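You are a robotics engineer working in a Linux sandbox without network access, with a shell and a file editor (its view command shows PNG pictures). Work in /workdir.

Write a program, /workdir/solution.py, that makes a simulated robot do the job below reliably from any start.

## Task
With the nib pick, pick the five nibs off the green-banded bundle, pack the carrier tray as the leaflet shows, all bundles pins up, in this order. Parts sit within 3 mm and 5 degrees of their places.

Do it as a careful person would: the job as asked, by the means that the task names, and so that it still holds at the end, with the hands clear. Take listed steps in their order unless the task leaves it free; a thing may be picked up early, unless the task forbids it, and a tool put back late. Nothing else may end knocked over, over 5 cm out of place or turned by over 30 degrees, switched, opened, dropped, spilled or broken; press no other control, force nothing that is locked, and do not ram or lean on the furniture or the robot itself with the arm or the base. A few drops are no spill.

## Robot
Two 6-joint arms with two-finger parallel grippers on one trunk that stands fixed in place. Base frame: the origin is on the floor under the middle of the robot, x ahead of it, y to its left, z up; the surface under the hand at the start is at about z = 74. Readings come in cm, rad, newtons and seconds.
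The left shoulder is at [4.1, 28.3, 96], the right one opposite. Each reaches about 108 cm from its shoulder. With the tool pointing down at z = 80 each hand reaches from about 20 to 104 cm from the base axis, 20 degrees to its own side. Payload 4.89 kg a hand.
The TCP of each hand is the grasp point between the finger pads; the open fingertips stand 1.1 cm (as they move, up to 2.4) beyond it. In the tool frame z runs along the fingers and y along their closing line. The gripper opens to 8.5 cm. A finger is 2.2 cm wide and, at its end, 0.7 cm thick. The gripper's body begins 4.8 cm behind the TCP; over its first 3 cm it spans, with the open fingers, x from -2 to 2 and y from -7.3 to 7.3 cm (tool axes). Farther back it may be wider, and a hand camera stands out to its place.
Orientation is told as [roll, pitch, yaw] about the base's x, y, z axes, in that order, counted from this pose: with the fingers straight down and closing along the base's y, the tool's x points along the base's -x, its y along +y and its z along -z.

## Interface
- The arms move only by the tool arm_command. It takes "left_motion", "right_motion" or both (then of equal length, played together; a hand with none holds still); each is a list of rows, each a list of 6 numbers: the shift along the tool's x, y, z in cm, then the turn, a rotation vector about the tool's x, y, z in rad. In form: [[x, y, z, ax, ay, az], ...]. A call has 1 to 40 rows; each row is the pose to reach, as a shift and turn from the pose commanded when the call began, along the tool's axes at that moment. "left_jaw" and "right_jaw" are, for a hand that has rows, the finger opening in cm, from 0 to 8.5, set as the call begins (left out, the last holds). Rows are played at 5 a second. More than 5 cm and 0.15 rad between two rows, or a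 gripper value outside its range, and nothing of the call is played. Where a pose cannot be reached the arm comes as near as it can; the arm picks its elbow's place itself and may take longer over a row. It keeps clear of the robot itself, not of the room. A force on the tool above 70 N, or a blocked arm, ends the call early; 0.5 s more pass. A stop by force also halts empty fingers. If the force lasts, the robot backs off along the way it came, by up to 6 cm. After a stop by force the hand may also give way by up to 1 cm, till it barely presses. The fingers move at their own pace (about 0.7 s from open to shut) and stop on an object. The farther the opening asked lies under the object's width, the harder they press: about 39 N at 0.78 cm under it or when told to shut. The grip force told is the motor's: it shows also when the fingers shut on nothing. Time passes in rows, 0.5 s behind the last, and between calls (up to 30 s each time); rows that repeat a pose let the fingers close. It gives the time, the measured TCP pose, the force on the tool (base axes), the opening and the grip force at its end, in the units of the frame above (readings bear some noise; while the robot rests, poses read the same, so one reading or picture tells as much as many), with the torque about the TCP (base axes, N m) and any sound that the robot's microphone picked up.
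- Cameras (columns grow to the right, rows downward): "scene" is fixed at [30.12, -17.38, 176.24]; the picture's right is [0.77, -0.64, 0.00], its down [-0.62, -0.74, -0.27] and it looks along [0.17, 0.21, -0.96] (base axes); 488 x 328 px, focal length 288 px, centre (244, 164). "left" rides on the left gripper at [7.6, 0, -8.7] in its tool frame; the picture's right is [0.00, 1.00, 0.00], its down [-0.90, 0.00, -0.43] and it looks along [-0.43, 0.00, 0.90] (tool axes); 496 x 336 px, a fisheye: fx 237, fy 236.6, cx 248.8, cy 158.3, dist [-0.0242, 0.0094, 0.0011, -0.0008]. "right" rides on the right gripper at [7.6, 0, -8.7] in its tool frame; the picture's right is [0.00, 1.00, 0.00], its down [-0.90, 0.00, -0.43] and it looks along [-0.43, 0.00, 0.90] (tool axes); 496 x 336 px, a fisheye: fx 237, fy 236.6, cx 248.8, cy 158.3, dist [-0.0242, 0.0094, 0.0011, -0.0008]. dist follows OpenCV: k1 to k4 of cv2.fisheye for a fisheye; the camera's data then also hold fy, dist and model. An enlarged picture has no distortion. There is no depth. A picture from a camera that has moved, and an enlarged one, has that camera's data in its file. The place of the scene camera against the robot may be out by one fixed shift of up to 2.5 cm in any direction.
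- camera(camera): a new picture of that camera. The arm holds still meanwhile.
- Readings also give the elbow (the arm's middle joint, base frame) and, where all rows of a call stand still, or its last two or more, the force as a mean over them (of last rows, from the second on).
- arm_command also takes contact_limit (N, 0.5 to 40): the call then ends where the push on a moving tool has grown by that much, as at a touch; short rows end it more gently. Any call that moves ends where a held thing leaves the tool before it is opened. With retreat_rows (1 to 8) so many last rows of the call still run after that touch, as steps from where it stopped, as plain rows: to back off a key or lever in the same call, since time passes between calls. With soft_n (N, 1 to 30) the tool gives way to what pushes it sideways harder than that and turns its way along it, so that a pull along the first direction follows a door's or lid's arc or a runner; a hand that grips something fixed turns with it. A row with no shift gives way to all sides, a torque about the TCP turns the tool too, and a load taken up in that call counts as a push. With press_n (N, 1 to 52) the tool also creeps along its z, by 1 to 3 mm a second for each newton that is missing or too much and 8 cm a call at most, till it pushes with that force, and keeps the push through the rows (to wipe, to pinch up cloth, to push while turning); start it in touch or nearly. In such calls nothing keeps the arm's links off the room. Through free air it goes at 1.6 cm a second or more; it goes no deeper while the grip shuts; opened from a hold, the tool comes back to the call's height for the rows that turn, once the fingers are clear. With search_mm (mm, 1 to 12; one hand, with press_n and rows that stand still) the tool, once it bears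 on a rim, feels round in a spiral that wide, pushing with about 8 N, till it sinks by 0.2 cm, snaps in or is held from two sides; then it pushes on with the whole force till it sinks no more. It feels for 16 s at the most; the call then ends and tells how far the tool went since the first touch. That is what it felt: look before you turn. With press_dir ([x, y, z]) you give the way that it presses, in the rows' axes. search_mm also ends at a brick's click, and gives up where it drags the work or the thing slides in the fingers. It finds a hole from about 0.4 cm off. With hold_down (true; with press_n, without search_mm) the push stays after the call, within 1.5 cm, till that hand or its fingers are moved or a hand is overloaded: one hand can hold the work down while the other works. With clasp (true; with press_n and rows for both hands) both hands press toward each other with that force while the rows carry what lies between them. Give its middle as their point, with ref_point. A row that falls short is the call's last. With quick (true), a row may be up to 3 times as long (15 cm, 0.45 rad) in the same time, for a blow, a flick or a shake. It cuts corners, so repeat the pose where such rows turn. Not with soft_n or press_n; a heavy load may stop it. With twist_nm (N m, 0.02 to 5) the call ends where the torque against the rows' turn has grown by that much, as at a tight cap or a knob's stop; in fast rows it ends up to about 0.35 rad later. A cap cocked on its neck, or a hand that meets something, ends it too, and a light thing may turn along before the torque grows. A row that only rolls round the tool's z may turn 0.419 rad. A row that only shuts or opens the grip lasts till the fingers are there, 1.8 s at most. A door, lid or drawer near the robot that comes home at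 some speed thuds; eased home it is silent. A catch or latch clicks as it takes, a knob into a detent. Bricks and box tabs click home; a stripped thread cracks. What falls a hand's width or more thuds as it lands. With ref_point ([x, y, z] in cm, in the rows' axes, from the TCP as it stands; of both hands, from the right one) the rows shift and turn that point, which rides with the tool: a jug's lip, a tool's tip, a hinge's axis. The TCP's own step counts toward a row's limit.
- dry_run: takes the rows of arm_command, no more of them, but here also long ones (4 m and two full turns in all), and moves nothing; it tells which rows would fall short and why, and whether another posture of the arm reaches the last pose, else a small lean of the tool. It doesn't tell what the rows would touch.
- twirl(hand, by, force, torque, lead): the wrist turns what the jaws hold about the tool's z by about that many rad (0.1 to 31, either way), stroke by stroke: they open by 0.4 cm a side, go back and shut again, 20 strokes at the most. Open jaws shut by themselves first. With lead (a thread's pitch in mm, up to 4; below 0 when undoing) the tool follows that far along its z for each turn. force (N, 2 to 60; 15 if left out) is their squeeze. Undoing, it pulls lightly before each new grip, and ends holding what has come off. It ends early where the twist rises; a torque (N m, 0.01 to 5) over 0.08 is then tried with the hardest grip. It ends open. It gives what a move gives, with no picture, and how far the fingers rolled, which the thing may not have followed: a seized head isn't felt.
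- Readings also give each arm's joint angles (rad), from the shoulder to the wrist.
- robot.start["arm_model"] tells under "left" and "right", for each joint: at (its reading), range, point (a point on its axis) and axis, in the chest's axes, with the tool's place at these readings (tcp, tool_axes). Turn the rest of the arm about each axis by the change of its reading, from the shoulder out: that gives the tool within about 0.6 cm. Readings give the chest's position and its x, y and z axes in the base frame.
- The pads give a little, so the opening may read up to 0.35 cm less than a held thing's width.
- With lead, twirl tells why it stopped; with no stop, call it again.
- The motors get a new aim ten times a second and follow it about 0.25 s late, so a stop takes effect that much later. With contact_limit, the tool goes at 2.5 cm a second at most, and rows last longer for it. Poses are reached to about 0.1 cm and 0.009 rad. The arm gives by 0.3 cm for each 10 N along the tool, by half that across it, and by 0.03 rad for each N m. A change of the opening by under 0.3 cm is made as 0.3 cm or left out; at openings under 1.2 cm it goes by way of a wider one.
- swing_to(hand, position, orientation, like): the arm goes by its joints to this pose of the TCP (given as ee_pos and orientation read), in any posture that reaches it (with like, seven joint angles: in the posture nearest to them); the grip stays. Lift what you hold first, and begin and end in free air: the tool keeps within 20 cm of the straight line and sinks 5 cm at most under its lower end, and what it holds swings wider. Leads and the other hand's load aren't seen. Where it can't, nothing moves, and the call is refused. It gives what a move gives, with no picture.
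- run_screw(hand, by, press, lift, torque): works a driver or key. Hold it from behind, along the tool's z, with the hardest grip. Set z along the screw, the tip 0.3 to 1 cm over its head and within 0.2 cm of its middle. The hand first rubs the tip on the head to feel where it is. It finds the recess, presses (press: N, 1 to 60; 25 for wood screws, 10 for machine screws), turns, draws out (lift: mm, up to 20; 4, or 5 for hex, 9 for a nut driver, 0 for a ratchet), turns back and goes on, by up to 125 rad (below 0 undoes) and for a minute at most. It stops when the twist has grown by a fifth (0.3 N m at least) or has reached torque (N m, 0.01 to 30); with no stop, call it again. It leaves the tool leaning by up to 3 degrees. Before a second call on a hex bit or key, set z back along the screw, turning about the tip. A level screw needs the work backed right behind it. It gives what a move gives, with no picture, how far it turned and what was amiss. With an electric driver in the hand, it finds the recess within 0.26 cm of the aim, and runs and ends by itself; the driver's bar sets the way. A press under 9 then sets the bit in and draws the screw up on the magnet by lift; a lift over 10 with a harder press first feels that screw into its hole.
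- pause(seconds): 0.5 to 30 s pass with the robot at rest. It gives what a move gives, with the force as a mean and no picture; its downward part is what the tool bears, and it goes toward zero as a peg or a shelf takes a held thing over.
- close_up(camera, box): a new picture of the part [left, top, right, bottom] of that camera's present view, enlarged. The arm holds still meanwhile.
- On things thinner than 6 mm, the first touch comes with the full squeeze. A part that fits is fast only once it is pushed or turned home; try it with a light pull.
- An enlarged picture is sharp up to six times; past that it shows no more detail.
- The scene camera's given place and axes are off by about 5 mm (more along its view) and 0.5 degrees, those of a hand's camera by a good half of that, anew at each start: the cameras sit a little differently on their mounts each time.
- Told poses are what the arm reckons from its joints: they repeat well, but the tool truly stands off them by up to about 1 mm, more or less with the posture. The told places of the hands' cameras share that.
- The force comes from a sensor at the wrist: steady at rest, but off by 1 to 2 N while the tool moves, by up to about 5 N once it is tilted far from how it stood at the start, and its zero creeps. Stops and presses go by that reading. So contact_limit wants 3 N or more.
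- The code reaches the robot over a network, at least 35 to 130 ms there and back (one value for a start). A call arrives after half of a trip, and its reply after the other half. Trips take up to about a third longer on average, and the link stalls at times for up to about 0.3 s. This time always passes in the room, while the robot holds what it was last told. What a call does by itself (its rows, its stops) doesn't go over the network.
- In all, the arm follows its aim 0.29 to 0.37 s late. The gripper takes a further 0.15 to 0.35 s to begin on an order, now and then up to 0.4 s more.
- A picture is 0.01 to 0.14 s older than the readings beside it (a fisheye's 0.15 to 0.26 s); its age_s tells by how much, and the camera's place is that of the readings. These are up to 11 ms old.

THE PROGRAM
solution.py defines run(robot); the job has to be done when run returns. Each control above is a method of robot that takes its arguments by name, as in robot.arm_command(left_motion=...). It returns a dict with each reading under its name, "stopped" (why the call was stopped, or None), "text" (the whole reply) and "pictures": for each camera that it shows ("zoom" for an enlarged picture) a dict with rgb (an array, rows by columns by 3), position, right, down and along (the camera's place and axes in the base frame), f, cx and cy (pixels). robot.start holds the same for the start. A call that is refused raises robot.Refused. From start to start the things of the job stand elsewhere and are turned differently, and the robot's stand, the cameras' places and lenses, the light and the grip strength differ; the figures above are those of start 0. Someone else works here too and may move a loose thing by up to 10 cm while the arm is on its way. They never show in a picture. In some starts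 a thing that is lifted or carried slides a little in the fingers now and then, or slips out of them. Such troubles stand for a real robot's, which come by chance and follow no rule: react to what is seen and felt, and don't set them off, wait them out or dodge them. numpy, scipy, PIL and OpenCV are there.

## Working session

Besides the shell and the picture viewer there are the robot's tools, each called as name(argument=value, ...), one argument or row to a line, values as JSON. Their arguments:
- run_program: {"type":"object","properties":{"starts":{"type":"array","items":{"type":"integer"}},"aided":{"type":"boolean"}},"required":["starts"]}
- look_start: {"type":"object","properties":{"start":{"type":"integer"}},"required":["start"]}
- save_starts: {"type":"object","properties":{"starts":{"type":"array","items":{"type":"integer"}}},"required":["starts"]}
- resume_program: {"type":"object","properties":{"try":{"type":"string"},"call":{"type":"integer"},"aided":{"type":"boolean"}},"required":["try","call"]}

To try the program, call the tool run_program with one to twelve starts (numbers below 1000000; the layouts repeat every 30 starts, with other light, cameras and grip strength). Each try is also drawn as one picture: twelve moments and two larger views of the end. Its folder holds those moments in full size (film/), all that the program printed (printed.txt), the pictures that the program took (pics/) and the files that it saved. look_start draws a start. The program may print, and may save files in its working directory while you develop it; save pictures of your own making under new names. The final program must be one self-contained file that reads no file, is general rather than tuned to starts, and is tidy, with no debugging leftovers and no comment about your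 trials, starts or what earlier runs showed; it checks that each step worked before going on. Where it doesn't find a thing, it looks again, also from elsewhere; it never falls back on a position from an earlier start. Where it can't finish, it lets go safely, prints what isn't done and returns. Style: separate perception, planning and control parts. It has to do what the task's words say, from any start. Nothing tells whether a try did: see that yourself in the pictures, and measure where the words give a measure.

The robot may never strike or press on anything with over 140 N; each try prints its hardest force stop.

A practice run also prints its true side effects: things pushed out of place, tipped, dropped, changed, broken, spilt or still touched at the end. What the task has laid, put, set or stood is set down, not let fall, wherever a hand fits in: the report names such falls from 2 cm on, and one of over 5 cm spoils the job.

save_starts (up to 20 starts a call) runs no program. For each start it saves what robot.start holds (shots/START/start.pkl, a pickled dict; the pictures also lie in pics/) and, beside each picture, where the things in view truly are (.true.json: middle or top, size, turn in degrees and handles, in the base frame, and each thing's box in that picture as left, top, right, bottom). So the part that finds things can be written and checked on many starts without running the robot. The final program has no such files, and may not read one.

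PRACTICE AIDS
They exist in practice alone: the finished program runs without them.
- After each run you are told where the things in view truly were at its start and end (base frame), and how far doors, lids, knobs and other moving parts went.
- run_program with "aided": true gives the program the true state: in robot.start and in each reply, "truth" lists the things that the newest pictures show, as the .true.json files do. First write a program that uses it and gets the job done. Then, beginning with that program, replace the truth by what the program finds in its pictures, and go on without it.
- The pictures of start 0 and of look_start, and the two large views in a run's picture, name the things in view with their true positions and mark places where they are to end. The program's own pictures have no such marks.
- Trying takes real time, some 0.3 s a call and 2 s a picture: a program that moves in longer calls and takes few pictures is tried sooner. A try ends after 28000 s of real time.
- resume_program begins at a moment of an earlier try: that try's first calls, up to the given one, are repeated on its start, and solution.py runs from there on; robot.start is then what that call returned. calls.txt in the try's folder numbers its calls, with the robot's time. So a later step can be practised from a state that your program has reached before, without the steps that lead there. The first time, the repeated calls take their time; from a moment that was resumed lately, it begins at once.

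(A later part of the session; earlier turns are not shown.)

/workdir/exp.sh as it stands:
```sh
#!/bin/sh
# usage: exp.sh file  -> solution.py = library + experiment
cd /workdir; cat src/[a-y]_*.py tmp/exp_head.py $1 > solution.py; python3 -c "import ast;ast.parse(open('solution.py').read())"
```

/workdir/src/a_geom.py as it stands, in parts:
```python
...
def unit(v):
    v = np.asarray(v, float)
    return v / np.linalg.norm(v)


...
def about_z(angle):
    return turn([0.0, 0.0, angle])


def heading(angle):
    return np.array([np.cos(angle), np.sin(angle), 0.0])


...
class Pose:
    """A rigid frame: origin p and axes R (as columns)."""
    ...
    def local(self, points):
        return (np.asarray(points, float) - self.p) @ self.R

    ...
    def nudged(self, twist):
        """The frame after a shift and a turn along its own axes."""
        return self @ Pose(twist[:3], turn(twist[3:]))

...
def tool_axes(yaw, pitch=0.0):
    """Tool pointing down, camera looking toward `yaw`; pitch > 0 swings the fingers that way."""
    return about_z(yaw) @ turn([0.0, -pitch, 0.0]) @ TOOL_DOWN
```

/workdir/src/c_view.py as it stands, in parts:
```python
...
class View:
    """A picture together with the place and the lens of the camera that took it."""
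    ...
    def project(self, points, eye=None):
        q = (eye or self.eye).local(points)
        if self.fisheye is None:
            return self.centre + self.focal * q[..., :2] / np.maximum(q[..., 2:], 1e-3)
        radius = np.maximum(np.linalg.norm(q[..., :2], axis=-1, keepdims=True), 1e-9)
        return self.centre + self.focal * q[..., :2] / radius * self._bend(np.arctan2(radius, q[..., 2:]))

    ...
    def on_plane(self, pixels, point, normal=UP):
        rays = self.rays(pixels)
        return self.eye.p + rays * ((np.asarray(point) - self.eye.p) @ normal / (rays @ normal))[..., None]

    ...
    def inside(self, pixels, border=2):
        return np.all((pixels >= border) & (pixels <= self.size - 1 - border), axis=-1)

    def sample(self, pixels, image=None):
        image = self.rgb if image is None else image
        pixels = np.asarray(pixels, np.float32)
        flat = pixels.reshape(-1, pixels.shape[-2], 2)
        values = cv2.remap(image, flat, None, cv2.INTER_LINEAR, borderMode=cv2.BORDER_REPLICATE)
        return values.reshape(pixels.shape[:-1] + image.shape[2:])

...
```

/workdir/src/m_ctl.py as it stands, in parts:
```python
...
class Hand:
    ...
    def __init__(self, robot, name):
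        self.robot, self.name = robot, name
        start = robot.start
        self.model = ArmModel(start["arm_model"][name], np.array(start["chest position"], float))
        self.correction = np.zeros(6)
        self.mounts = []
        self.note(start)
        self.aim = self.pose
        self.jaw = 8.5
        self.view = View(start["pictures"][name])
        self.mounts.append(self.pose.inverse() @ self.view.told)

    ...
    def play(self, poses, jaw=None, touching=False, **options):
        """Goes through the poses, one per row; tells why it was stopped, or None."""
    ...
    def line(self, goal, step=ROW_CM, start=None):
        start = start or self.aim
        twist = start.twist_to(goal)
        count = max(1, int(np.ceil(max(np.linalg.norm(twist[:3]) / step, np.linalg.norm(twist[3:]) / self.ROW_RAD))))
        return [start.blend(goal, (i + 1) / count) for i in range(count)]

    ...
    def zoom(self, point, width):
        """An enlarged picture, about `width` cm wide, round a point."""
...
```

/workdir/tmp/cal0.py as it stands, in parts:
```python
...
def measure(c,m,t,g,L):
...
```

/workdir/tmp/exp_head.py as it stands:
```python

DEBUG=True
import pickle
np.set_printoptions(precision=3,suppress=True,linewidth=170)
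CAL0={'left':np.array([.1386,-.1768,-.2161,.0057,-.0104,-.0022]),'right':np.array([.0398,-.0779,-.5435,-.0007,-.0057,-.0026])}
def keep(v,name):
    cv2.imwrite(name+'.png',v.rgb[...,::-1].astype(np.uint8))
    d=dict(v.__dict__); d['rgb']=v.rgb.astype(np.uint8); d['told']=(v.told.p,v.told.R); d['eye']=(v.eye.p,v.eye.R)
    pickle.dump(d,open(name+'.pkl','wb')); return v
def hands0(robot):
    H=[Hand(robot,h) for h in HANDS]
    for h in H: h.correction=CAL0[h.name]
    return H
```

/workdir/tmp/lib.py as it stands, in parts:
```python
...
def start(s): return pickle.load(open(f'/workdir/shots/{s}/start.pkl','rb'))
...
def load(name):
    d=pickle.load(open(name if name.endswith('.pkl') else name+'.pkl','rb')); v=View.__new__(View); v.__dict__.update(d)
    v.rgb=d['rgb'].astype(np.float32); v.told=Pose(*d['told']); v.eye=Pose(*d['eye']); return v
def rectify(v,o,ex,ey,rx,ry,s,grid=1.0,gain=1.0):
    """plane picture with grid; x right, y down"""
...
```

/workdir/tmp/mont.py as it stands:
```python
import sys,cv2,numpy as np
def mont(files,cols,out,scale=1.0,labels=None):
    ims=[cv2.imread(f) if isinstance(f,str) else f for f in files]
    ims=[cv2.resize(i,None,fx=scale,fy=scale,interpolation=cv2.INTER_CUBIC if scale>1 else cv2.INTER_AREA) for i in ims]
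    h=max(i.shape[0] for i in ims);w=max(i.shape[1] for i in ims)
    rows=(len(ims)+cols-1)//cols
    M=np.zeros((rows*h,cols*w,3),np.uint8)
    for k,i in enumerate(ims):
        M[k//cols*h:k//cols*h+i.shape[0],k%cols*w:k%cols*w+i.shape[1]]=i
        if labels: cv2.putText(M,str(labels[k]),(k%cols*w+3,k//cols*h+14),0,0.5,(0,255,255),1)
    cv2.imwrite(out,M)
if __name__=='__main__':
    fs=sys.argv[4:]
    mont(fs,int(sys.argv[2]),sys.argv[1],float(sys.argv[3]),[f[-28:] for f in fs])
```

View /workdir/tmp/a.png

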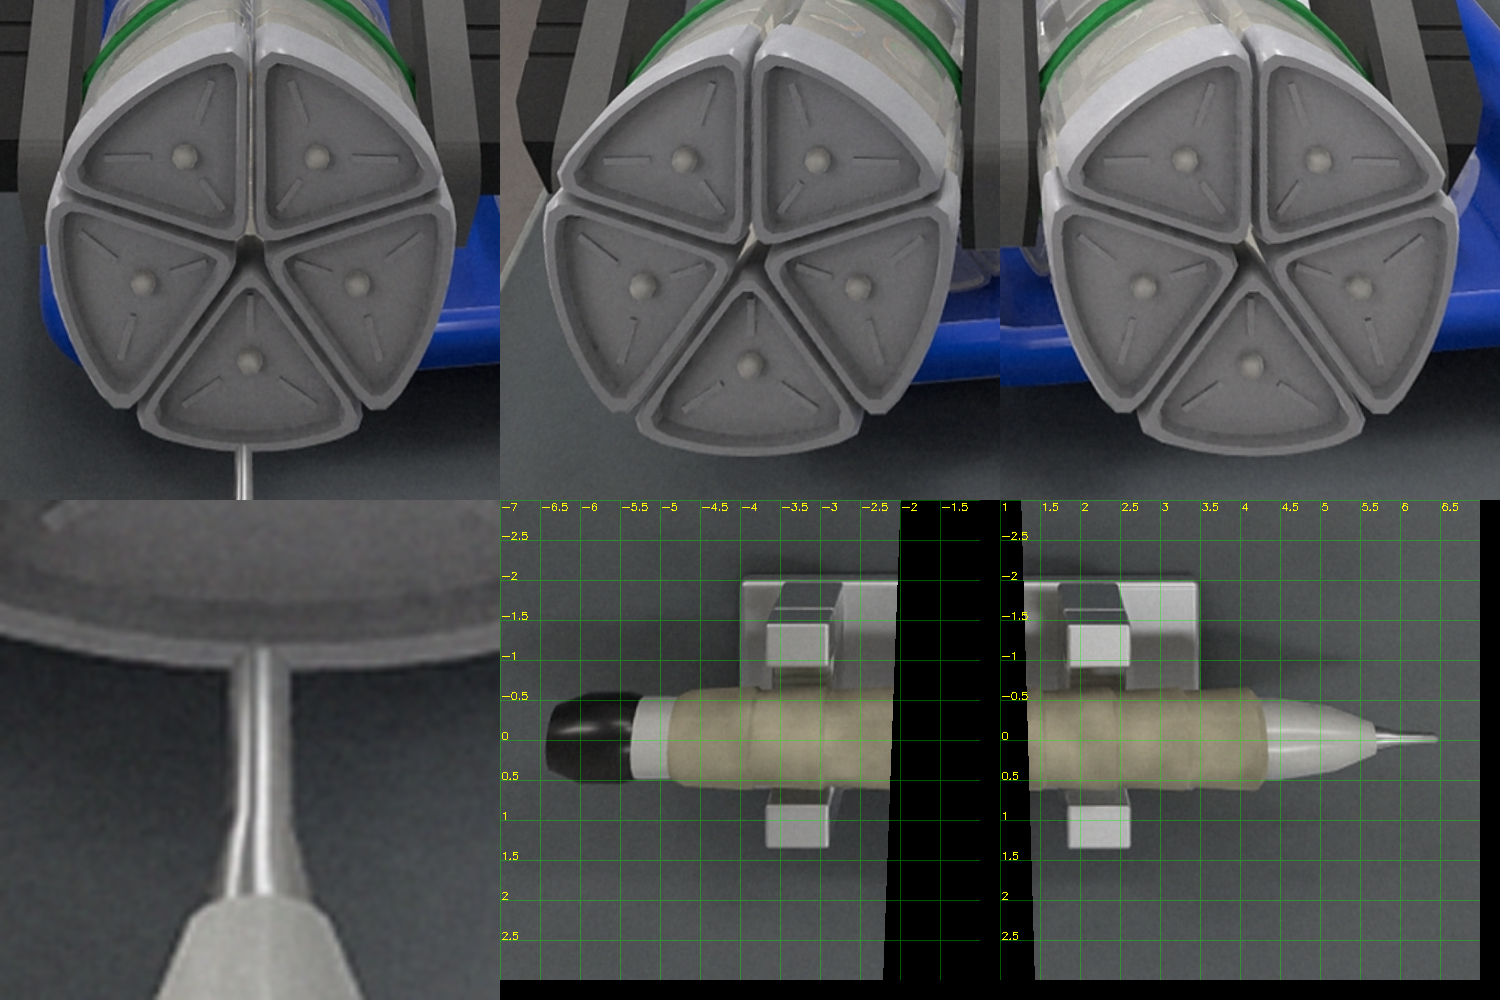

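```bash
cd /workdir
python3 - <<'E'
import re
s=open('src/m_ctl.py').read()
s=s.replace('''        self.view = View(start["pictures"][name])
''','''        self.view = View(start["pictures"].get(name) or robot.camera(camera=name)["pictures"][name])
''')
open('src/m_ctl.py','w').write(s)
E
cat > tmp/e3.py <<'E'
def run(robot):
    L,R=hands0(robot)
    v=R.zoom(np.array([50,0,90.]),6)
    tipw=v.on_plane([242,389.6],R.pose([4.316,0.043,6.093]),R.pose.R@unit([1,0,-1])); tip=R.pose.local(tipw); print(tip)
    N=np.array([49.981,-0.167,88.915]); n=np.array([0,-.966,.259]); e=np.array([1.,0,0])
    A=R.aim.R
    def go(p,rest=3): 
        R.play(R.line(Pose(p-A@tip,A),0.5)+[Pose(p-A@tip,A)]*rest,touching=True)
        print(R.pose(tip)-N, R.force, R.reply['left_force'],R.reply['left_ee_pos'],[l for l in R.reply['text'].split('\n') if not l.startswith(('left_','right_','chest','t:','right j'))])
    go(N-e*.35+n*.5); keep(R.zoom(N,3),'s0')
    for d in (.2,.1,0): go(N-e*.35+n*d)
    keep(R.zoom(N,3),'s1')
    for i,s in enumerate((-.25,-.15,-.05,.05,.15,.25,.35)):
        go(N+e*s); keep(R.zoom(N,3),f't{i}')
    go(N+e*s+n*.5); go(N+n*2+[0,0,-1]);  keep(R.zoom(np.array([50,0,90.]),6),'u')
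E
./exp.sh tmp/e3.py
```

```text
(no output)
```

resume_program(
  try="009_start0",
  call=23,
)

```text
start 0: the program ran to its end; ended at 55 s after 26 calls; force stops 0; side effects: ct sample is still touched; picture: runs/010_start0/film.png
truly, at the start (base frame, cm): nib pick middle [48.0, -6.2, 75.7], turned -90.0 degrees; green-banded bundle middle [46.0, 9.0, 76.0], turned 159.0 degrees; carrier tray middle [70.9, -1.4, 76.2], turned 40.0 degrees; slotted divider middle [66.9, 24.0, 76.3], turned -90.0 degrees; slotted divider middle [70.3, 24.0, 76.3], turned -90.0 degrees; slotted divider middle [73.7, 24.0, 76.3], turned -90.0 degrees; slotted divider middle [77.1, 24.0, 76.3], turned -90.0 degrees; picked tube bundle middle [49.3, 32.6, 76.3], turned -79.0 degrees; picked tube bundle middle [57.0, 33.5, 77.7], turned -44.0 degrees; picked tube bundle middle [50.5, 22.2, 76.3], turned 88.0 degrees; picked tube bundle middle [58.2, 23.1, 76.3], turned -86.0 degrees; picked tube bundle middle [47.8, -28.4, 77.7], turned 74.0 degrees; picked tube bundle middle [55.6, -27.8, 76.3], turned 97.0 degrees; picked tube bundle middle [48.5, -38.7, 76.3], turned -83.0 degrees; picked tube bundle middle [56.3, -38.2, 77.7], turned -166.0 degrees; dust hood middle [75.1, -26.3, 77.2], turned -83.0 degrees
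truly, at the end (base frame, cm): nib pick middle [50.0, -8.3, 86.8], turned -90.0 degrees; green-banded bundle middle [50.0, 3.3, 89.2], turned -91.0 degrees; carrier tray middle [70.9, -1.4, 76.2], turned 40.0 degrees; slotted divider middle [66.9, 24.0, 76.3], turned -90.0 degrees; slotted divider middle [70.3, 24.0, 76.3], turned -90.0 degrees; slotted divider middle [73.7, 24.0, 76.3], turned -90.0 degrees; slotted divider middle [77.1, 24.0, 76.3], turned -90.0 degrees; picked tube bundle middle [49.3, 32.6, 76.3], turned -79.0 degrees; picked tube bundle middle [57.0, 33.5, 77.7], turned -44.0 degrees; picked tube bundle middle [50.5, 22.2, 76.3], turned 88.0 degrees; picked tube bundle middle [58.2, 23.1, 76.3], turned -86.0 degrees; picked tube bundle middle [47.8, -28.4, 77.7], turned 74.0 degrees; picked tube bundle middle [55.6, -27.8, 76.3], turned 97.0 degrees; picked tube bundle middle [48.5, -38.7, 76.3], turned -83.0 degrees; picked tube bundle middle [56.3, -38.2, 77.7], turned -166.0 degrees; dust hood middle [75.1, -26.3, 77.2], turned -83.0 degrees
[4.391 0.002 6.168]
[-0.315 -0.495  0.102] [ 1.6  1.3 -0.5] [-1.1, 1.4, 0.4] [50.04, 4.42, 89.65] []
[-0.323 -0.195  0.012] [ 1.9  1.9 -1. ] [-1.1, 1.4, 0.5] [50.04, 4.42, 89.65] []
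[-0.343 -0.045  0.002] [ 1.9  1.8 -1.3] [-1.1, 1.4, 0.4] [50.04, 4.42, 89.65] []
[-0.349 -0.044  0.005] [ 2.   1.6 -1. ] [-1.0, 1.4, 0.4] [50.04, 4.42, 89.65] []
[-0.269  0.016 -0.005] [ 2.1  1.6 -0.9] [-1.4, 1.4, 0.3] [50.04, 4.42, 89.65] []
[-0.113  0.025  0.002] [ 1.8  1.4 -1.1] [-1.3, 1.4, 0.5] [50.04, 4.42, 89.65] []
[-0.033 -0.024 -0.023] [ 1.5  2.1 -1.2] [-1.1, 1.2, 0.3] [50.04, 4.42, 89.65] []
[-0.008  0.025  0.002] [ 1.2  0.3 -1. ] [-0.4, 2.6, 0.3] [50.05, 4.46, 89.66] []
[0.145 0.015 0.012] [ 1.6  1.8 -1. ] [-1.6, 1.1, 0.3] [50.03, 4.42, 89.65] []
[0.261 0.046 0.017] [ 1.5  1.9 -1.2] [-1.5, 1.6, 0.5] [50.04, 4.42, 89.65] []
[ 0.351 -0.034  0.007] [ 1.3  2.5 -1.3] [-1.2, 1.4, 0.5] [50.04, 4.42, 89.65] []
[ 0.391 -0.414  0.097] [ 1.2  2.6 -1.2] [-1.4, 1.2, 0.3] [50.04, 4.42, 89.65] []
[ 0.011 -1.874 -0.513] [ 1.2  3.  -1.2] [-1.1, 1.3, 0.2] [50.04, 4.42, 89.65] []
```

```bash
cd /workdir/runs/010_start0; python3 ../../tmp/mont.py ../../tmp/a.png 5 0.6 s?.png t?.png u.png
```

```text
(no output)
```

View /workdir/tmp/a.png

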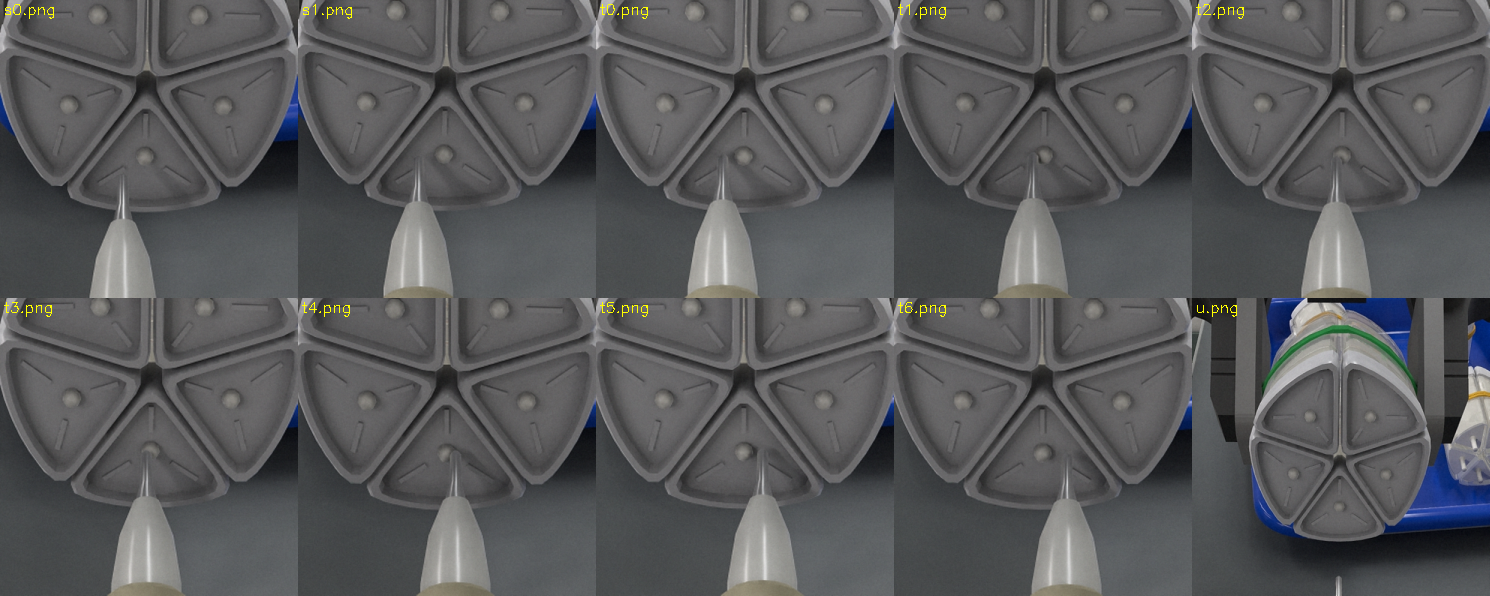

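```bash
cd /workdir; cat > tmp/e3.py <<'E'
def run(robot):
    L,R=hands0(robot)
    v=R.zoom(np.array([50,0,90.]),6)
    tipw=v.on_plane([242,389.6],R.pose([4.316,0.043,6.093]),R.pose.R@unit([1,0,-1])); tip=R.pose.local(tipw); print(tip)
    N=np.array([49.981,-0.167,88.915]); n=np.array([0,-.966,.259]); e=np.array([1.,0,0]); u=np.cross(n,e); B=np.column_stack([e,u,n])
    A=R.aim.R; f0=np.array([-1.15,1.35,.4])
    def go(p,rest=3): 
        R.play(R.line(Pose(p-A@tip,A),0.5)+[Pose(p-A@tip,A)]*rest,touching=True)
        f=(np.array(R.reply['left_force'])-f0)@B
        print((p-N)@B,(R.pose(tip)-N)@B, f,[l for l in R.reply['text'].split('\n') if not l.startswith(('left_','right_','chest','t:','right j'))])
        return f
    go(N-e*.33+n*.5)
    for d in np.arange(0,-.5,-.05): 
        if go(N-e*.33+n*d)[2]<-1.0: break
    keep(R.zoom(N,3),'s1')
    for i,s in enumerate((-.25,-.15,-.05,.05,.15,.25,.35)):
        go(N+e*s+n*d); keep(R.zoom(N,3),f't{i}')
    go(N+e*s+n*.5); go(N+n*2+[0,0,-1]);  keep(R.zoom(np.array([50,0,90.]),6),'u')
E
./exp.sh tmp/e3.py
```

```text
(no output)
```

resume_program(
  try="009_start0",
  call=23,
)

```text
start 0: the program ran to its end; ended at 59 s after 28 calls; force stops 0; side effects: ct sample is still touched; picture: runs/011_start0/film.png
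truly, at the start (base frame, cm): nib pick middle [48.0, -6.2, 75.7], turned -90.0 degrees; green-banded bundle middle [46.0, 9.0, 76.0], turned 159.0 degrees; carrier tray middle [70.9, -1.4, 76.2], turned 40.0 degrees; slotted divider middle [66.9, 24.0, 76.3], turned -90.0 degrees; slotted divider middle [70.3, 24.0, 76.3], turned -90.0 degrees; slotted divider middle [73.7, 24.0, 76.3], turned -90.0 degrees; slotted divider middle [77.1, 24.0, 76.3], turned -90.0 degrees; picked tube bundle middle [49.3, 32.6, 76.3], turned -79.0 degrees; picked tube bundle middle [57.0, 33.5, 77.7], turned -44.0 degrees; picked tube bundle middle [50.5, 22.2, 76.3], turned 88.0 degrees; picked tube bundle middle [58.2, 23.1, 76.3], turned -86.0 degrees; picked tube bundle middle [47.8, -28.4, 77.7], turned 74.0 degrees; picked tube bundle middle [55.6, -27.8, 76.3], turned 97.0 degrees; picked tube bundle middle [48.5, -38.7, 76.3], turned -83.0 degrees; picked tube bundle middle [56.3, -38.2, 77.7], turned -166.0 degrees; dust hood middle [75.1, -26.3, 77.2], turned -83.0 degrees
truly, at the end (base frame, cm): nib pick middle [50.0, -8.3, 86.7], turned -90.0 degrees; green-banded bundle middle [50.0, 3.3, 89.2], turned -91.0 degrees; carrier tray middle [70.9, -1.4, 76.2], turned 40.0 degrees; slotted divider middle [66.9, 24.0, 76.3], turned -90.0 degrees; slotted divider middle [70.3, 24.0, 76.3], turned -90.0 degrees; slotted divider middle [73.7, 24.0, 76.3], turned -90.0 degrees; slotted divider middle [77.1, 24.0, 76.3], turned -90.0 degrees; picked tube bundle middle [49.3, 32.6, 76.3], turned -79.0 degrees; picked tube bundle middle [57.0, 33.5, 77.7], turned -44.0 degrees; picked tube bundle middle [50.5, 22.2, 76.3], turned 88.0 degrees; picked tube bundle middle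 [58.2, 23.1, 76.3], turned -86.0 degrees; picked tube bundle middle [47.8, -28.4, 77.7], turned 74.0 degrees; picked tube bundle middle [55.6, -27.8, 76.3], turned 97.0 degrees; picked tube bundle middle [48.5, -38.7, 76.3], turned -83.0 degrees; picked tube bundle middle [56.3, -38.2, 77.7], turned -166.0 degrees; dust hood middle [75.1, -26.3, 77.2], turned -83.0 degrees
[ 4.392 -0.004  6.169]
[-0.33 -0.    0.5 ] [-0.311  0.003  0.502] [-0.05  -0.084 -0.074] []
[-0.33  0.    0.  ] [-0.329 -0.063 -0.023] [0.05  0.032 0.267] []
[-0.33 -0.   -0.05] [-0.329 -0.075 -0.038] [-0.05   0.039 -0.145] []
[-0.33  0.   -0.1 ] [-0.249 -0.03  -0.088] [-0.15   0.206  0.004] []
[-0.33  0.   -0.15] [-0.325  0.007 -0.17 ] [ 0.05   0.135 -0.119] []
[-0.33 -0.   -0.2 ] [-0.325  0.007 -0.17 ] [-0.05  -0.058 -0.171] []
[-0.33 -0.   -0.25] [-0.334 -0.031 -0.222] [-0.55   0.074 -2.206] []
[-0.25 -0.   -0.25] [-0.291 -0.006 -0.236] [ 0.45   0.126 -2.4  ] []
[-0.15 -0.   -0.25] [-0.19  -0.019 -0.188] [ 0.65   0.086 -1.478] []
[-0.05 -0.   -0.25] [-0.077 -0.029 -0.209] [ 2.25  -0.327 -1.485] []
[ 0.05 -0.   -0.25] [ 0.071 -0.005 -0.182] [ 0.25  -0.133 -1.434] []
[ 0.15 -0.   -0.25] [ 0.106  0.008 -0.211] [ 0.55   0.196 -2.277] []
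[ 0.25 -0.   -0.25] [ 0.276 -0.063 -0.198] [ 0.45 -0.39 -2.02] []
[ 0.35 -0.   -0.25] [ 0.346 -0.062 -0.229] [ 0.75   0.352 -2.857] []
[ 0.35 -0.    0.5 ] [ 0.395 -0.076  0.469] [0.35  0.084 0.074] []
[ 0.    -0.966  1.741] [ 0.021 -0.964  1.713] [ 0.15   0.135 -0.119] []
```

```bash
cd /workdir/runs/011_start0; python3 ../../tmp/mont.py ../../tmp/a.png 5 0.6 s?.png t?.png u.png
```

```text
(no output)
```

View /workdir/tmp/a.png

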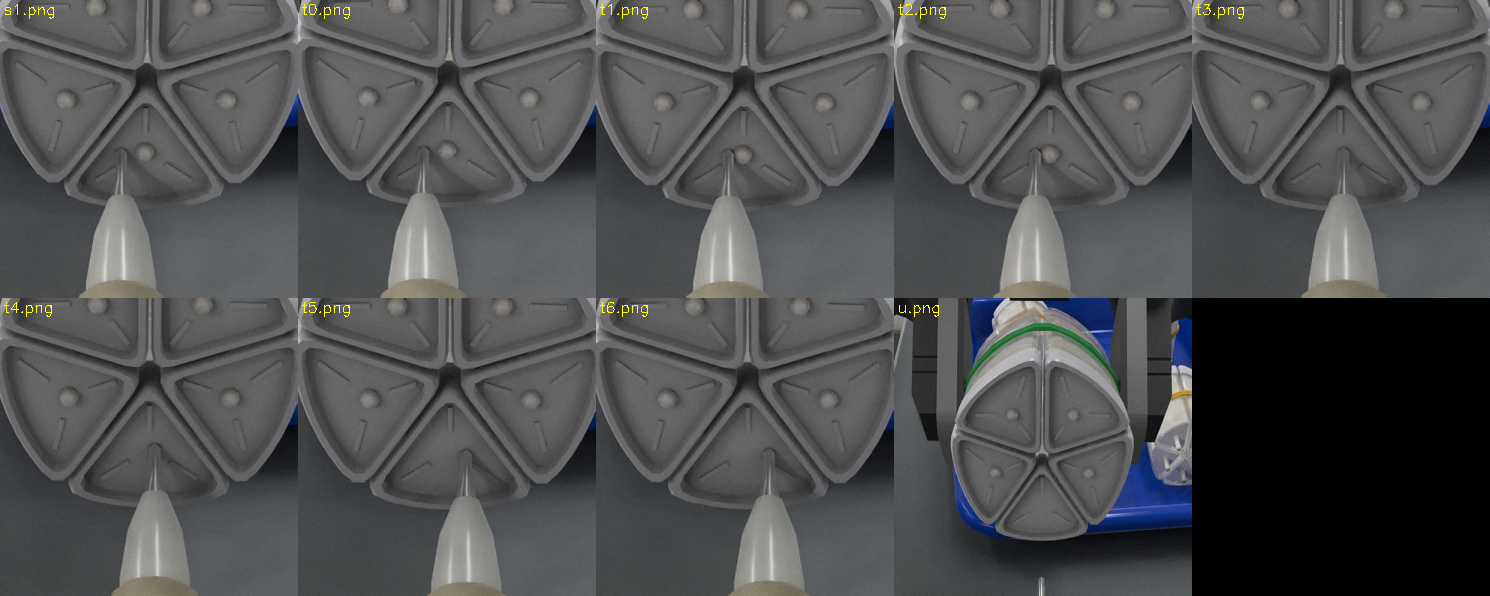

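```bash
cd /workdir
cat > src/d_fit.py <<'E'


# ------------------------------------------------ perception: outline fitting

def box(half_x, half_y, low, high, x=0.0, y=0.0):
    return np.array([[x + sx * half_x, y + sy * half_y, z]
                     for z in (low, high) for sx in (-1, 1) for sy in (-1, 1)])


def ring(radius, z, count=24):
    angles = np.arange(count) * 2 * np.pi / count
    return np.column_stack([radius * np.cos(angles), radius * np.sin(angles), np.full(count, z)])


def cylinder(radius, low, high):
    return np.vstack([ring(radius, low), ring(radius, high)])


def hull_of(pixels):
    return cv2.convexHull(pixels.astype(np.float32), returnPoints=False)[:, 0]


def hull_normals(corners):
    along = np.roll(corners, -1, axis=0) - corners
    normals = np.column_stack([along[:, 1], -along[:, 0]]) / np.maximum(np.linalg.norm(along, axis=1), 1e-9)[:, None]
    return normals * np.sign(np.sum(normals * (corners - corners.mean(axis=0))))


def covered(view, pixels, solids, margin):
    """Which pixels lie within `margin` pixels of the picture of any of the convex solids."""
    hit = np.zeros(len(pixels), bool)
    for solid in solids:
        corners = view.project(solid)
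        corners = corners[hull_of(corners)]
        normals = hull_normals(corners)
        hit |= (pixels @ normals.T - np.sum(corners * normals, axis=1)).max(axis=1) < margin
    return hit


def outline(view, pose, parts, spacing=5.0):
    """Points (in the thing's frame) on the outline of its convex parts, with outward normals in the picture."""
    points, normals = [], []
    for index, part in enumerate(parts):
        pixels = view.project(pose(part))
        order = hull_of(pixels)
        lengths = np.linalg.norm(np.roll(pixels[order], -1, axis=0) - pixels[order], axis=1)
        ends = np.cumsum(lengths)
        places = np.arange(spacing / 2, min(ends[-1], 6000), spacing)
        side = np.searchsorted(ends, places)
        share = (1 - (ends[side] - places) / lengths[side])[:, None]
        found = part[order[side]] * (1 - share) + part[np.roll(order, -1)[side]] * share
        others = [pose(p) for i, p in enumerate(parts) if i != index]
        free = ~covered(view, view.project(pose(found)), others, 1.0)
        points.append(found[free])
        normals.append(hull_normals(pixels[order])[side][free])
    return np.vstack(points), np.vstack(normals)


def profiles(view, image, pixels, normals, reach):
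    """Values of `image` along each normal, in half-pixel steps, smoothed along the edge."""
    steps = np.arange(-reach - 3, reach + 3.1, 0.5)
    tangents = normals[:, ::-1] * [1, -1]
    lines = pixels[:, None] + steps[None, :, None] * normals[:, None]
    return steps, np.mean([view.sample(lines + k * tangents[:, None], image) for k in (-2, -1, 0, 1, 2)], axis=0)


def pick_peaks(steps, response, reach, least, share):
    """Per row, the place of the last peak that is at least `least` and `share` of the highest."""
    before, here, after = response[:, :-2], response[:, 1:-1], response[:, 2:]
    peaks = (here > before) & (here >= after) & (here > least) & (np.abs(steps[1:-1]) <= reach)
    peaks &= here >= share * np.where(peaks, here, 0).max(axis=1, keepdims=True)
    index = peaks.shape[1] - 1 - np.argmax(peaks[:, ::-1], axis=1)
    a, b, c = (v[np.arange(len(index)), index] for v in (before, here, after))
    return steps[index + 1] + 0.25 * (a - c) / np.minimum(a - 2 * b + c, -1e-6), peaks.any(axis=1)


class Edges:
    """Where a picture shows the edges that belong to given points of a model."""

    def __init__(self, view, pose, points, normals, image, reach, least, hidden=(), share=0.35, ridge=0.0):
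        pixels = view.project(pose(points))
        usable = view.inside(pixels, 3 + reach / 2) & ~covered(view, pixels, hidden, 3 + reach / 2)
        self.view, self.tried = view, int(usable.sum())
        self.points, self.normals, self.pixels = points[usable], normals[usable], pixels[usable]
        if self.tried:
            steps, values = profiles(view, image, self.pixels, self.normals, reach + 2 * ridge)
            if ridge:
                response = ndimage.gaussian_filter1d(values, 2 * ridge, axis=1, order=2, mode="nearest") * -(2 * ridge) ** 2
            else:
                response = ndimage.gaussian_filter1d(values, 2.0, axis=1, order=1, mode="nearest") * -5
            offsets, found = pick_peaks(steps, response, reach, least, share)
            self.pixels = (self.pixels + offsets[:, None] * self.normals)[found]
            self.points, self.normals = self.points[found], self.normals[found]

    def misses(self, pose, eye=None):
        return np.sum((self.view.project(pose(self.points), eye) - self.pixels) * self.normals, axis=1)


def fit_pose(pose, measure, freedoms, reaches, slack=1.0):
    """Moves a pose till its model lies on the edges that `measure(pose, reach)` finds.

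    `freedoms` are rows of shift and turn in the thing's own axes, each scaled to what is plausible.
    Gives the pose and the share of the model's points that found their edge.
    """
    freedoms = np.asarray(freedoms, float)
    for reach in reaches:
        edges = measure(pose, reach)
        if sum(len(e.points) for e in edges) < 12:
            return pose, 0.0
        misses = lambda x: np.concatenate([e.misses(pose.nudged(x @ freedoms)) for e in edges] + [0.3 * x])
        result = least_squares(misses, np.zeros(len(freedoms)), loss="cauchy", f_scale=slack * max(0.5, reach / 5))
        pose = pose.nudged(result.x @ freedoms)
    good = np.sum(np.abs(result.fun[:-len(freedoms)]) < 1.2 * slack)
    return pose, float(good / max(sum(e.tried for e in edges), 30))


def free(x=0.0, y=0.0, z=0.0, roll=0.0, pitch=0.0, yaw=0.0):
    scales = np.diag([x, y, z, roll, pitch, yaw])
    return scales[scales.any(axis=1)]
E
cat >> tmp/lib.py <<'E'
CAL0={'left':np.array([.1386,-.1768,-.2161,.0057,-.0104,-.0022]),'right':np.array([.0398,-.0779,-.5435,-.0007,-.0057,-.0026])}
def oldv(n,h): return View(pickle.load(open(n+'.pkl','rb')),CAL0[h])
def draw(v,pts=(),edges=(),s=1):
    im=cv2.resize(np.ascontiguousarray(v.rgb[...,::-1]).astype(np.uint8),None,fx=s,fy=s,interpolation=cv2.INTER_CUBIC)
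    for k,P in enumerate(pts):
        for u in v.project(np.atleast_2d(P)): cv2.circle(im,tuple(int(round(a)) for a in np.clip((u+.5)*s-.5,-9,9999)),1,[(0,0,255),(0,255,0),(255,0,255),(0,255,255),(255,255,0)][k%5],-1)
    for e in edges:
        for u in e.pixels: cv2.circle(im,tuple(int(round(a)) for a in (u+.5)*s-.5),1,(0,255,255),-1)
    return im
E
python3 - <<'E'
import sys; sys.path.insert(0,'tmp')
from lib import *
V=[load('runs/008_start0/bin1'),load('runs/008_start0/bin2')]
def rr(a,b,r,z): return np.vstack([ring(r,z,16)+[sx*(a-r),sy*(b-r),0] for sx in(-1,1) for sy in(-1,1)])
def parts(g): return [np.vstack([rr(g[0],g[1],g[2],g[3]),rr(g[0]-.2,g[1]-.2,g[2]-.2,g[4])])]
x=np.array([53.8,27.8,0.12,9.3,12.5,2.5,2.5,2.9])
for reach in (25,15,8,4,3):
    P=Pose([x[0],x[1],74.04],about_z(x[2]));E=[]
    pr=parts(x[3:])[0]
    for v in V:
        pts,n=outline(v,P,[pr]); e=Edges(v,P,pts,n,v.rgb[...,2]-v.rgb[...,0],reach,12); E.append(e)
    def f(y):
        Q=Pose([y[0],y[1],74.04],about_z(y[2])); out=[]
        for e in E:
            c=e.view.project(Q(parts(y[3:])[0])); out.append((c@e.normals.T).max(0)-(e.pixels*e.normals).sum(1))
        return np.concatenate(out)
    r=least_squares(f,x,loss='cauchy',f_scale=max(.5,reach/5)); x=r.x; print(x,np.median(abs(r.fun)))
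ims=[draw(V[0],[P(pr)],E[:1]),rectify(V[0],[x[0],x[1],74.35],about_z(x[2])[:,1],about_z(x[2])[:,0],(-13,13),(-13,13),19,grid=2)]
g=oldv('runs/005_start0/g5','left'); g2=oldv('runs/004_start0/green2','left')
a=np.radians(159)
ims.append(rectify(g2,[46,9,76.04],heading(a),heading(a+np.pi/2),(-4,4),(-4,4),62,grid=.5))
p=oldv('runs/005_start0/p0','right')
ims.append(rectify(p,[47.8,-28.4,74.4+5.8],[0,1,0],[1,0,0],(-2.5,2.5),(-2.5,2.5),100,grid=.5))
h=oldv('runs/004_start0/hood','right')
ims.append(rectify(h,[75.1,-26.3,79.2],heading(np.radians(97)),heading(np.radians(7)),(-10,10),(-10,10),25,grid=0))
D=pickle.load(open('runs/007_start0/D.pkl','rb')); t=View(D[3]['zoom'],CAL0['left'])
ims.append(rectify(t,[70.94,-1.361,74.047+4.35],heading(.7048+np.pi/2),heading(.7048),(-1,9),(-1,9),50,grid=.5,gain=1.3))
mont(ims,3,'tmp/a.png')
E
```

```text
[53.803 27.916  0.12   9.561 13.044  3.08   1.745  2.187] 0.3738450529592683
[53.8   27.912  0.116  9.517 13.052  2.913  1.694  2.213] 0.3161080129250138
[53.802 27.91   0.114  9.548 13.074  3.002  1.691  2.212] 0.15699660480901656
[53.801 27.914  0.115  9.555 13.078  3.002  1.69   2.215] 0.10760952917225808
[53.804 27.915  0.114  9.554 13.079  2.99   1.689  2.209] 0.11352475908098825
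```

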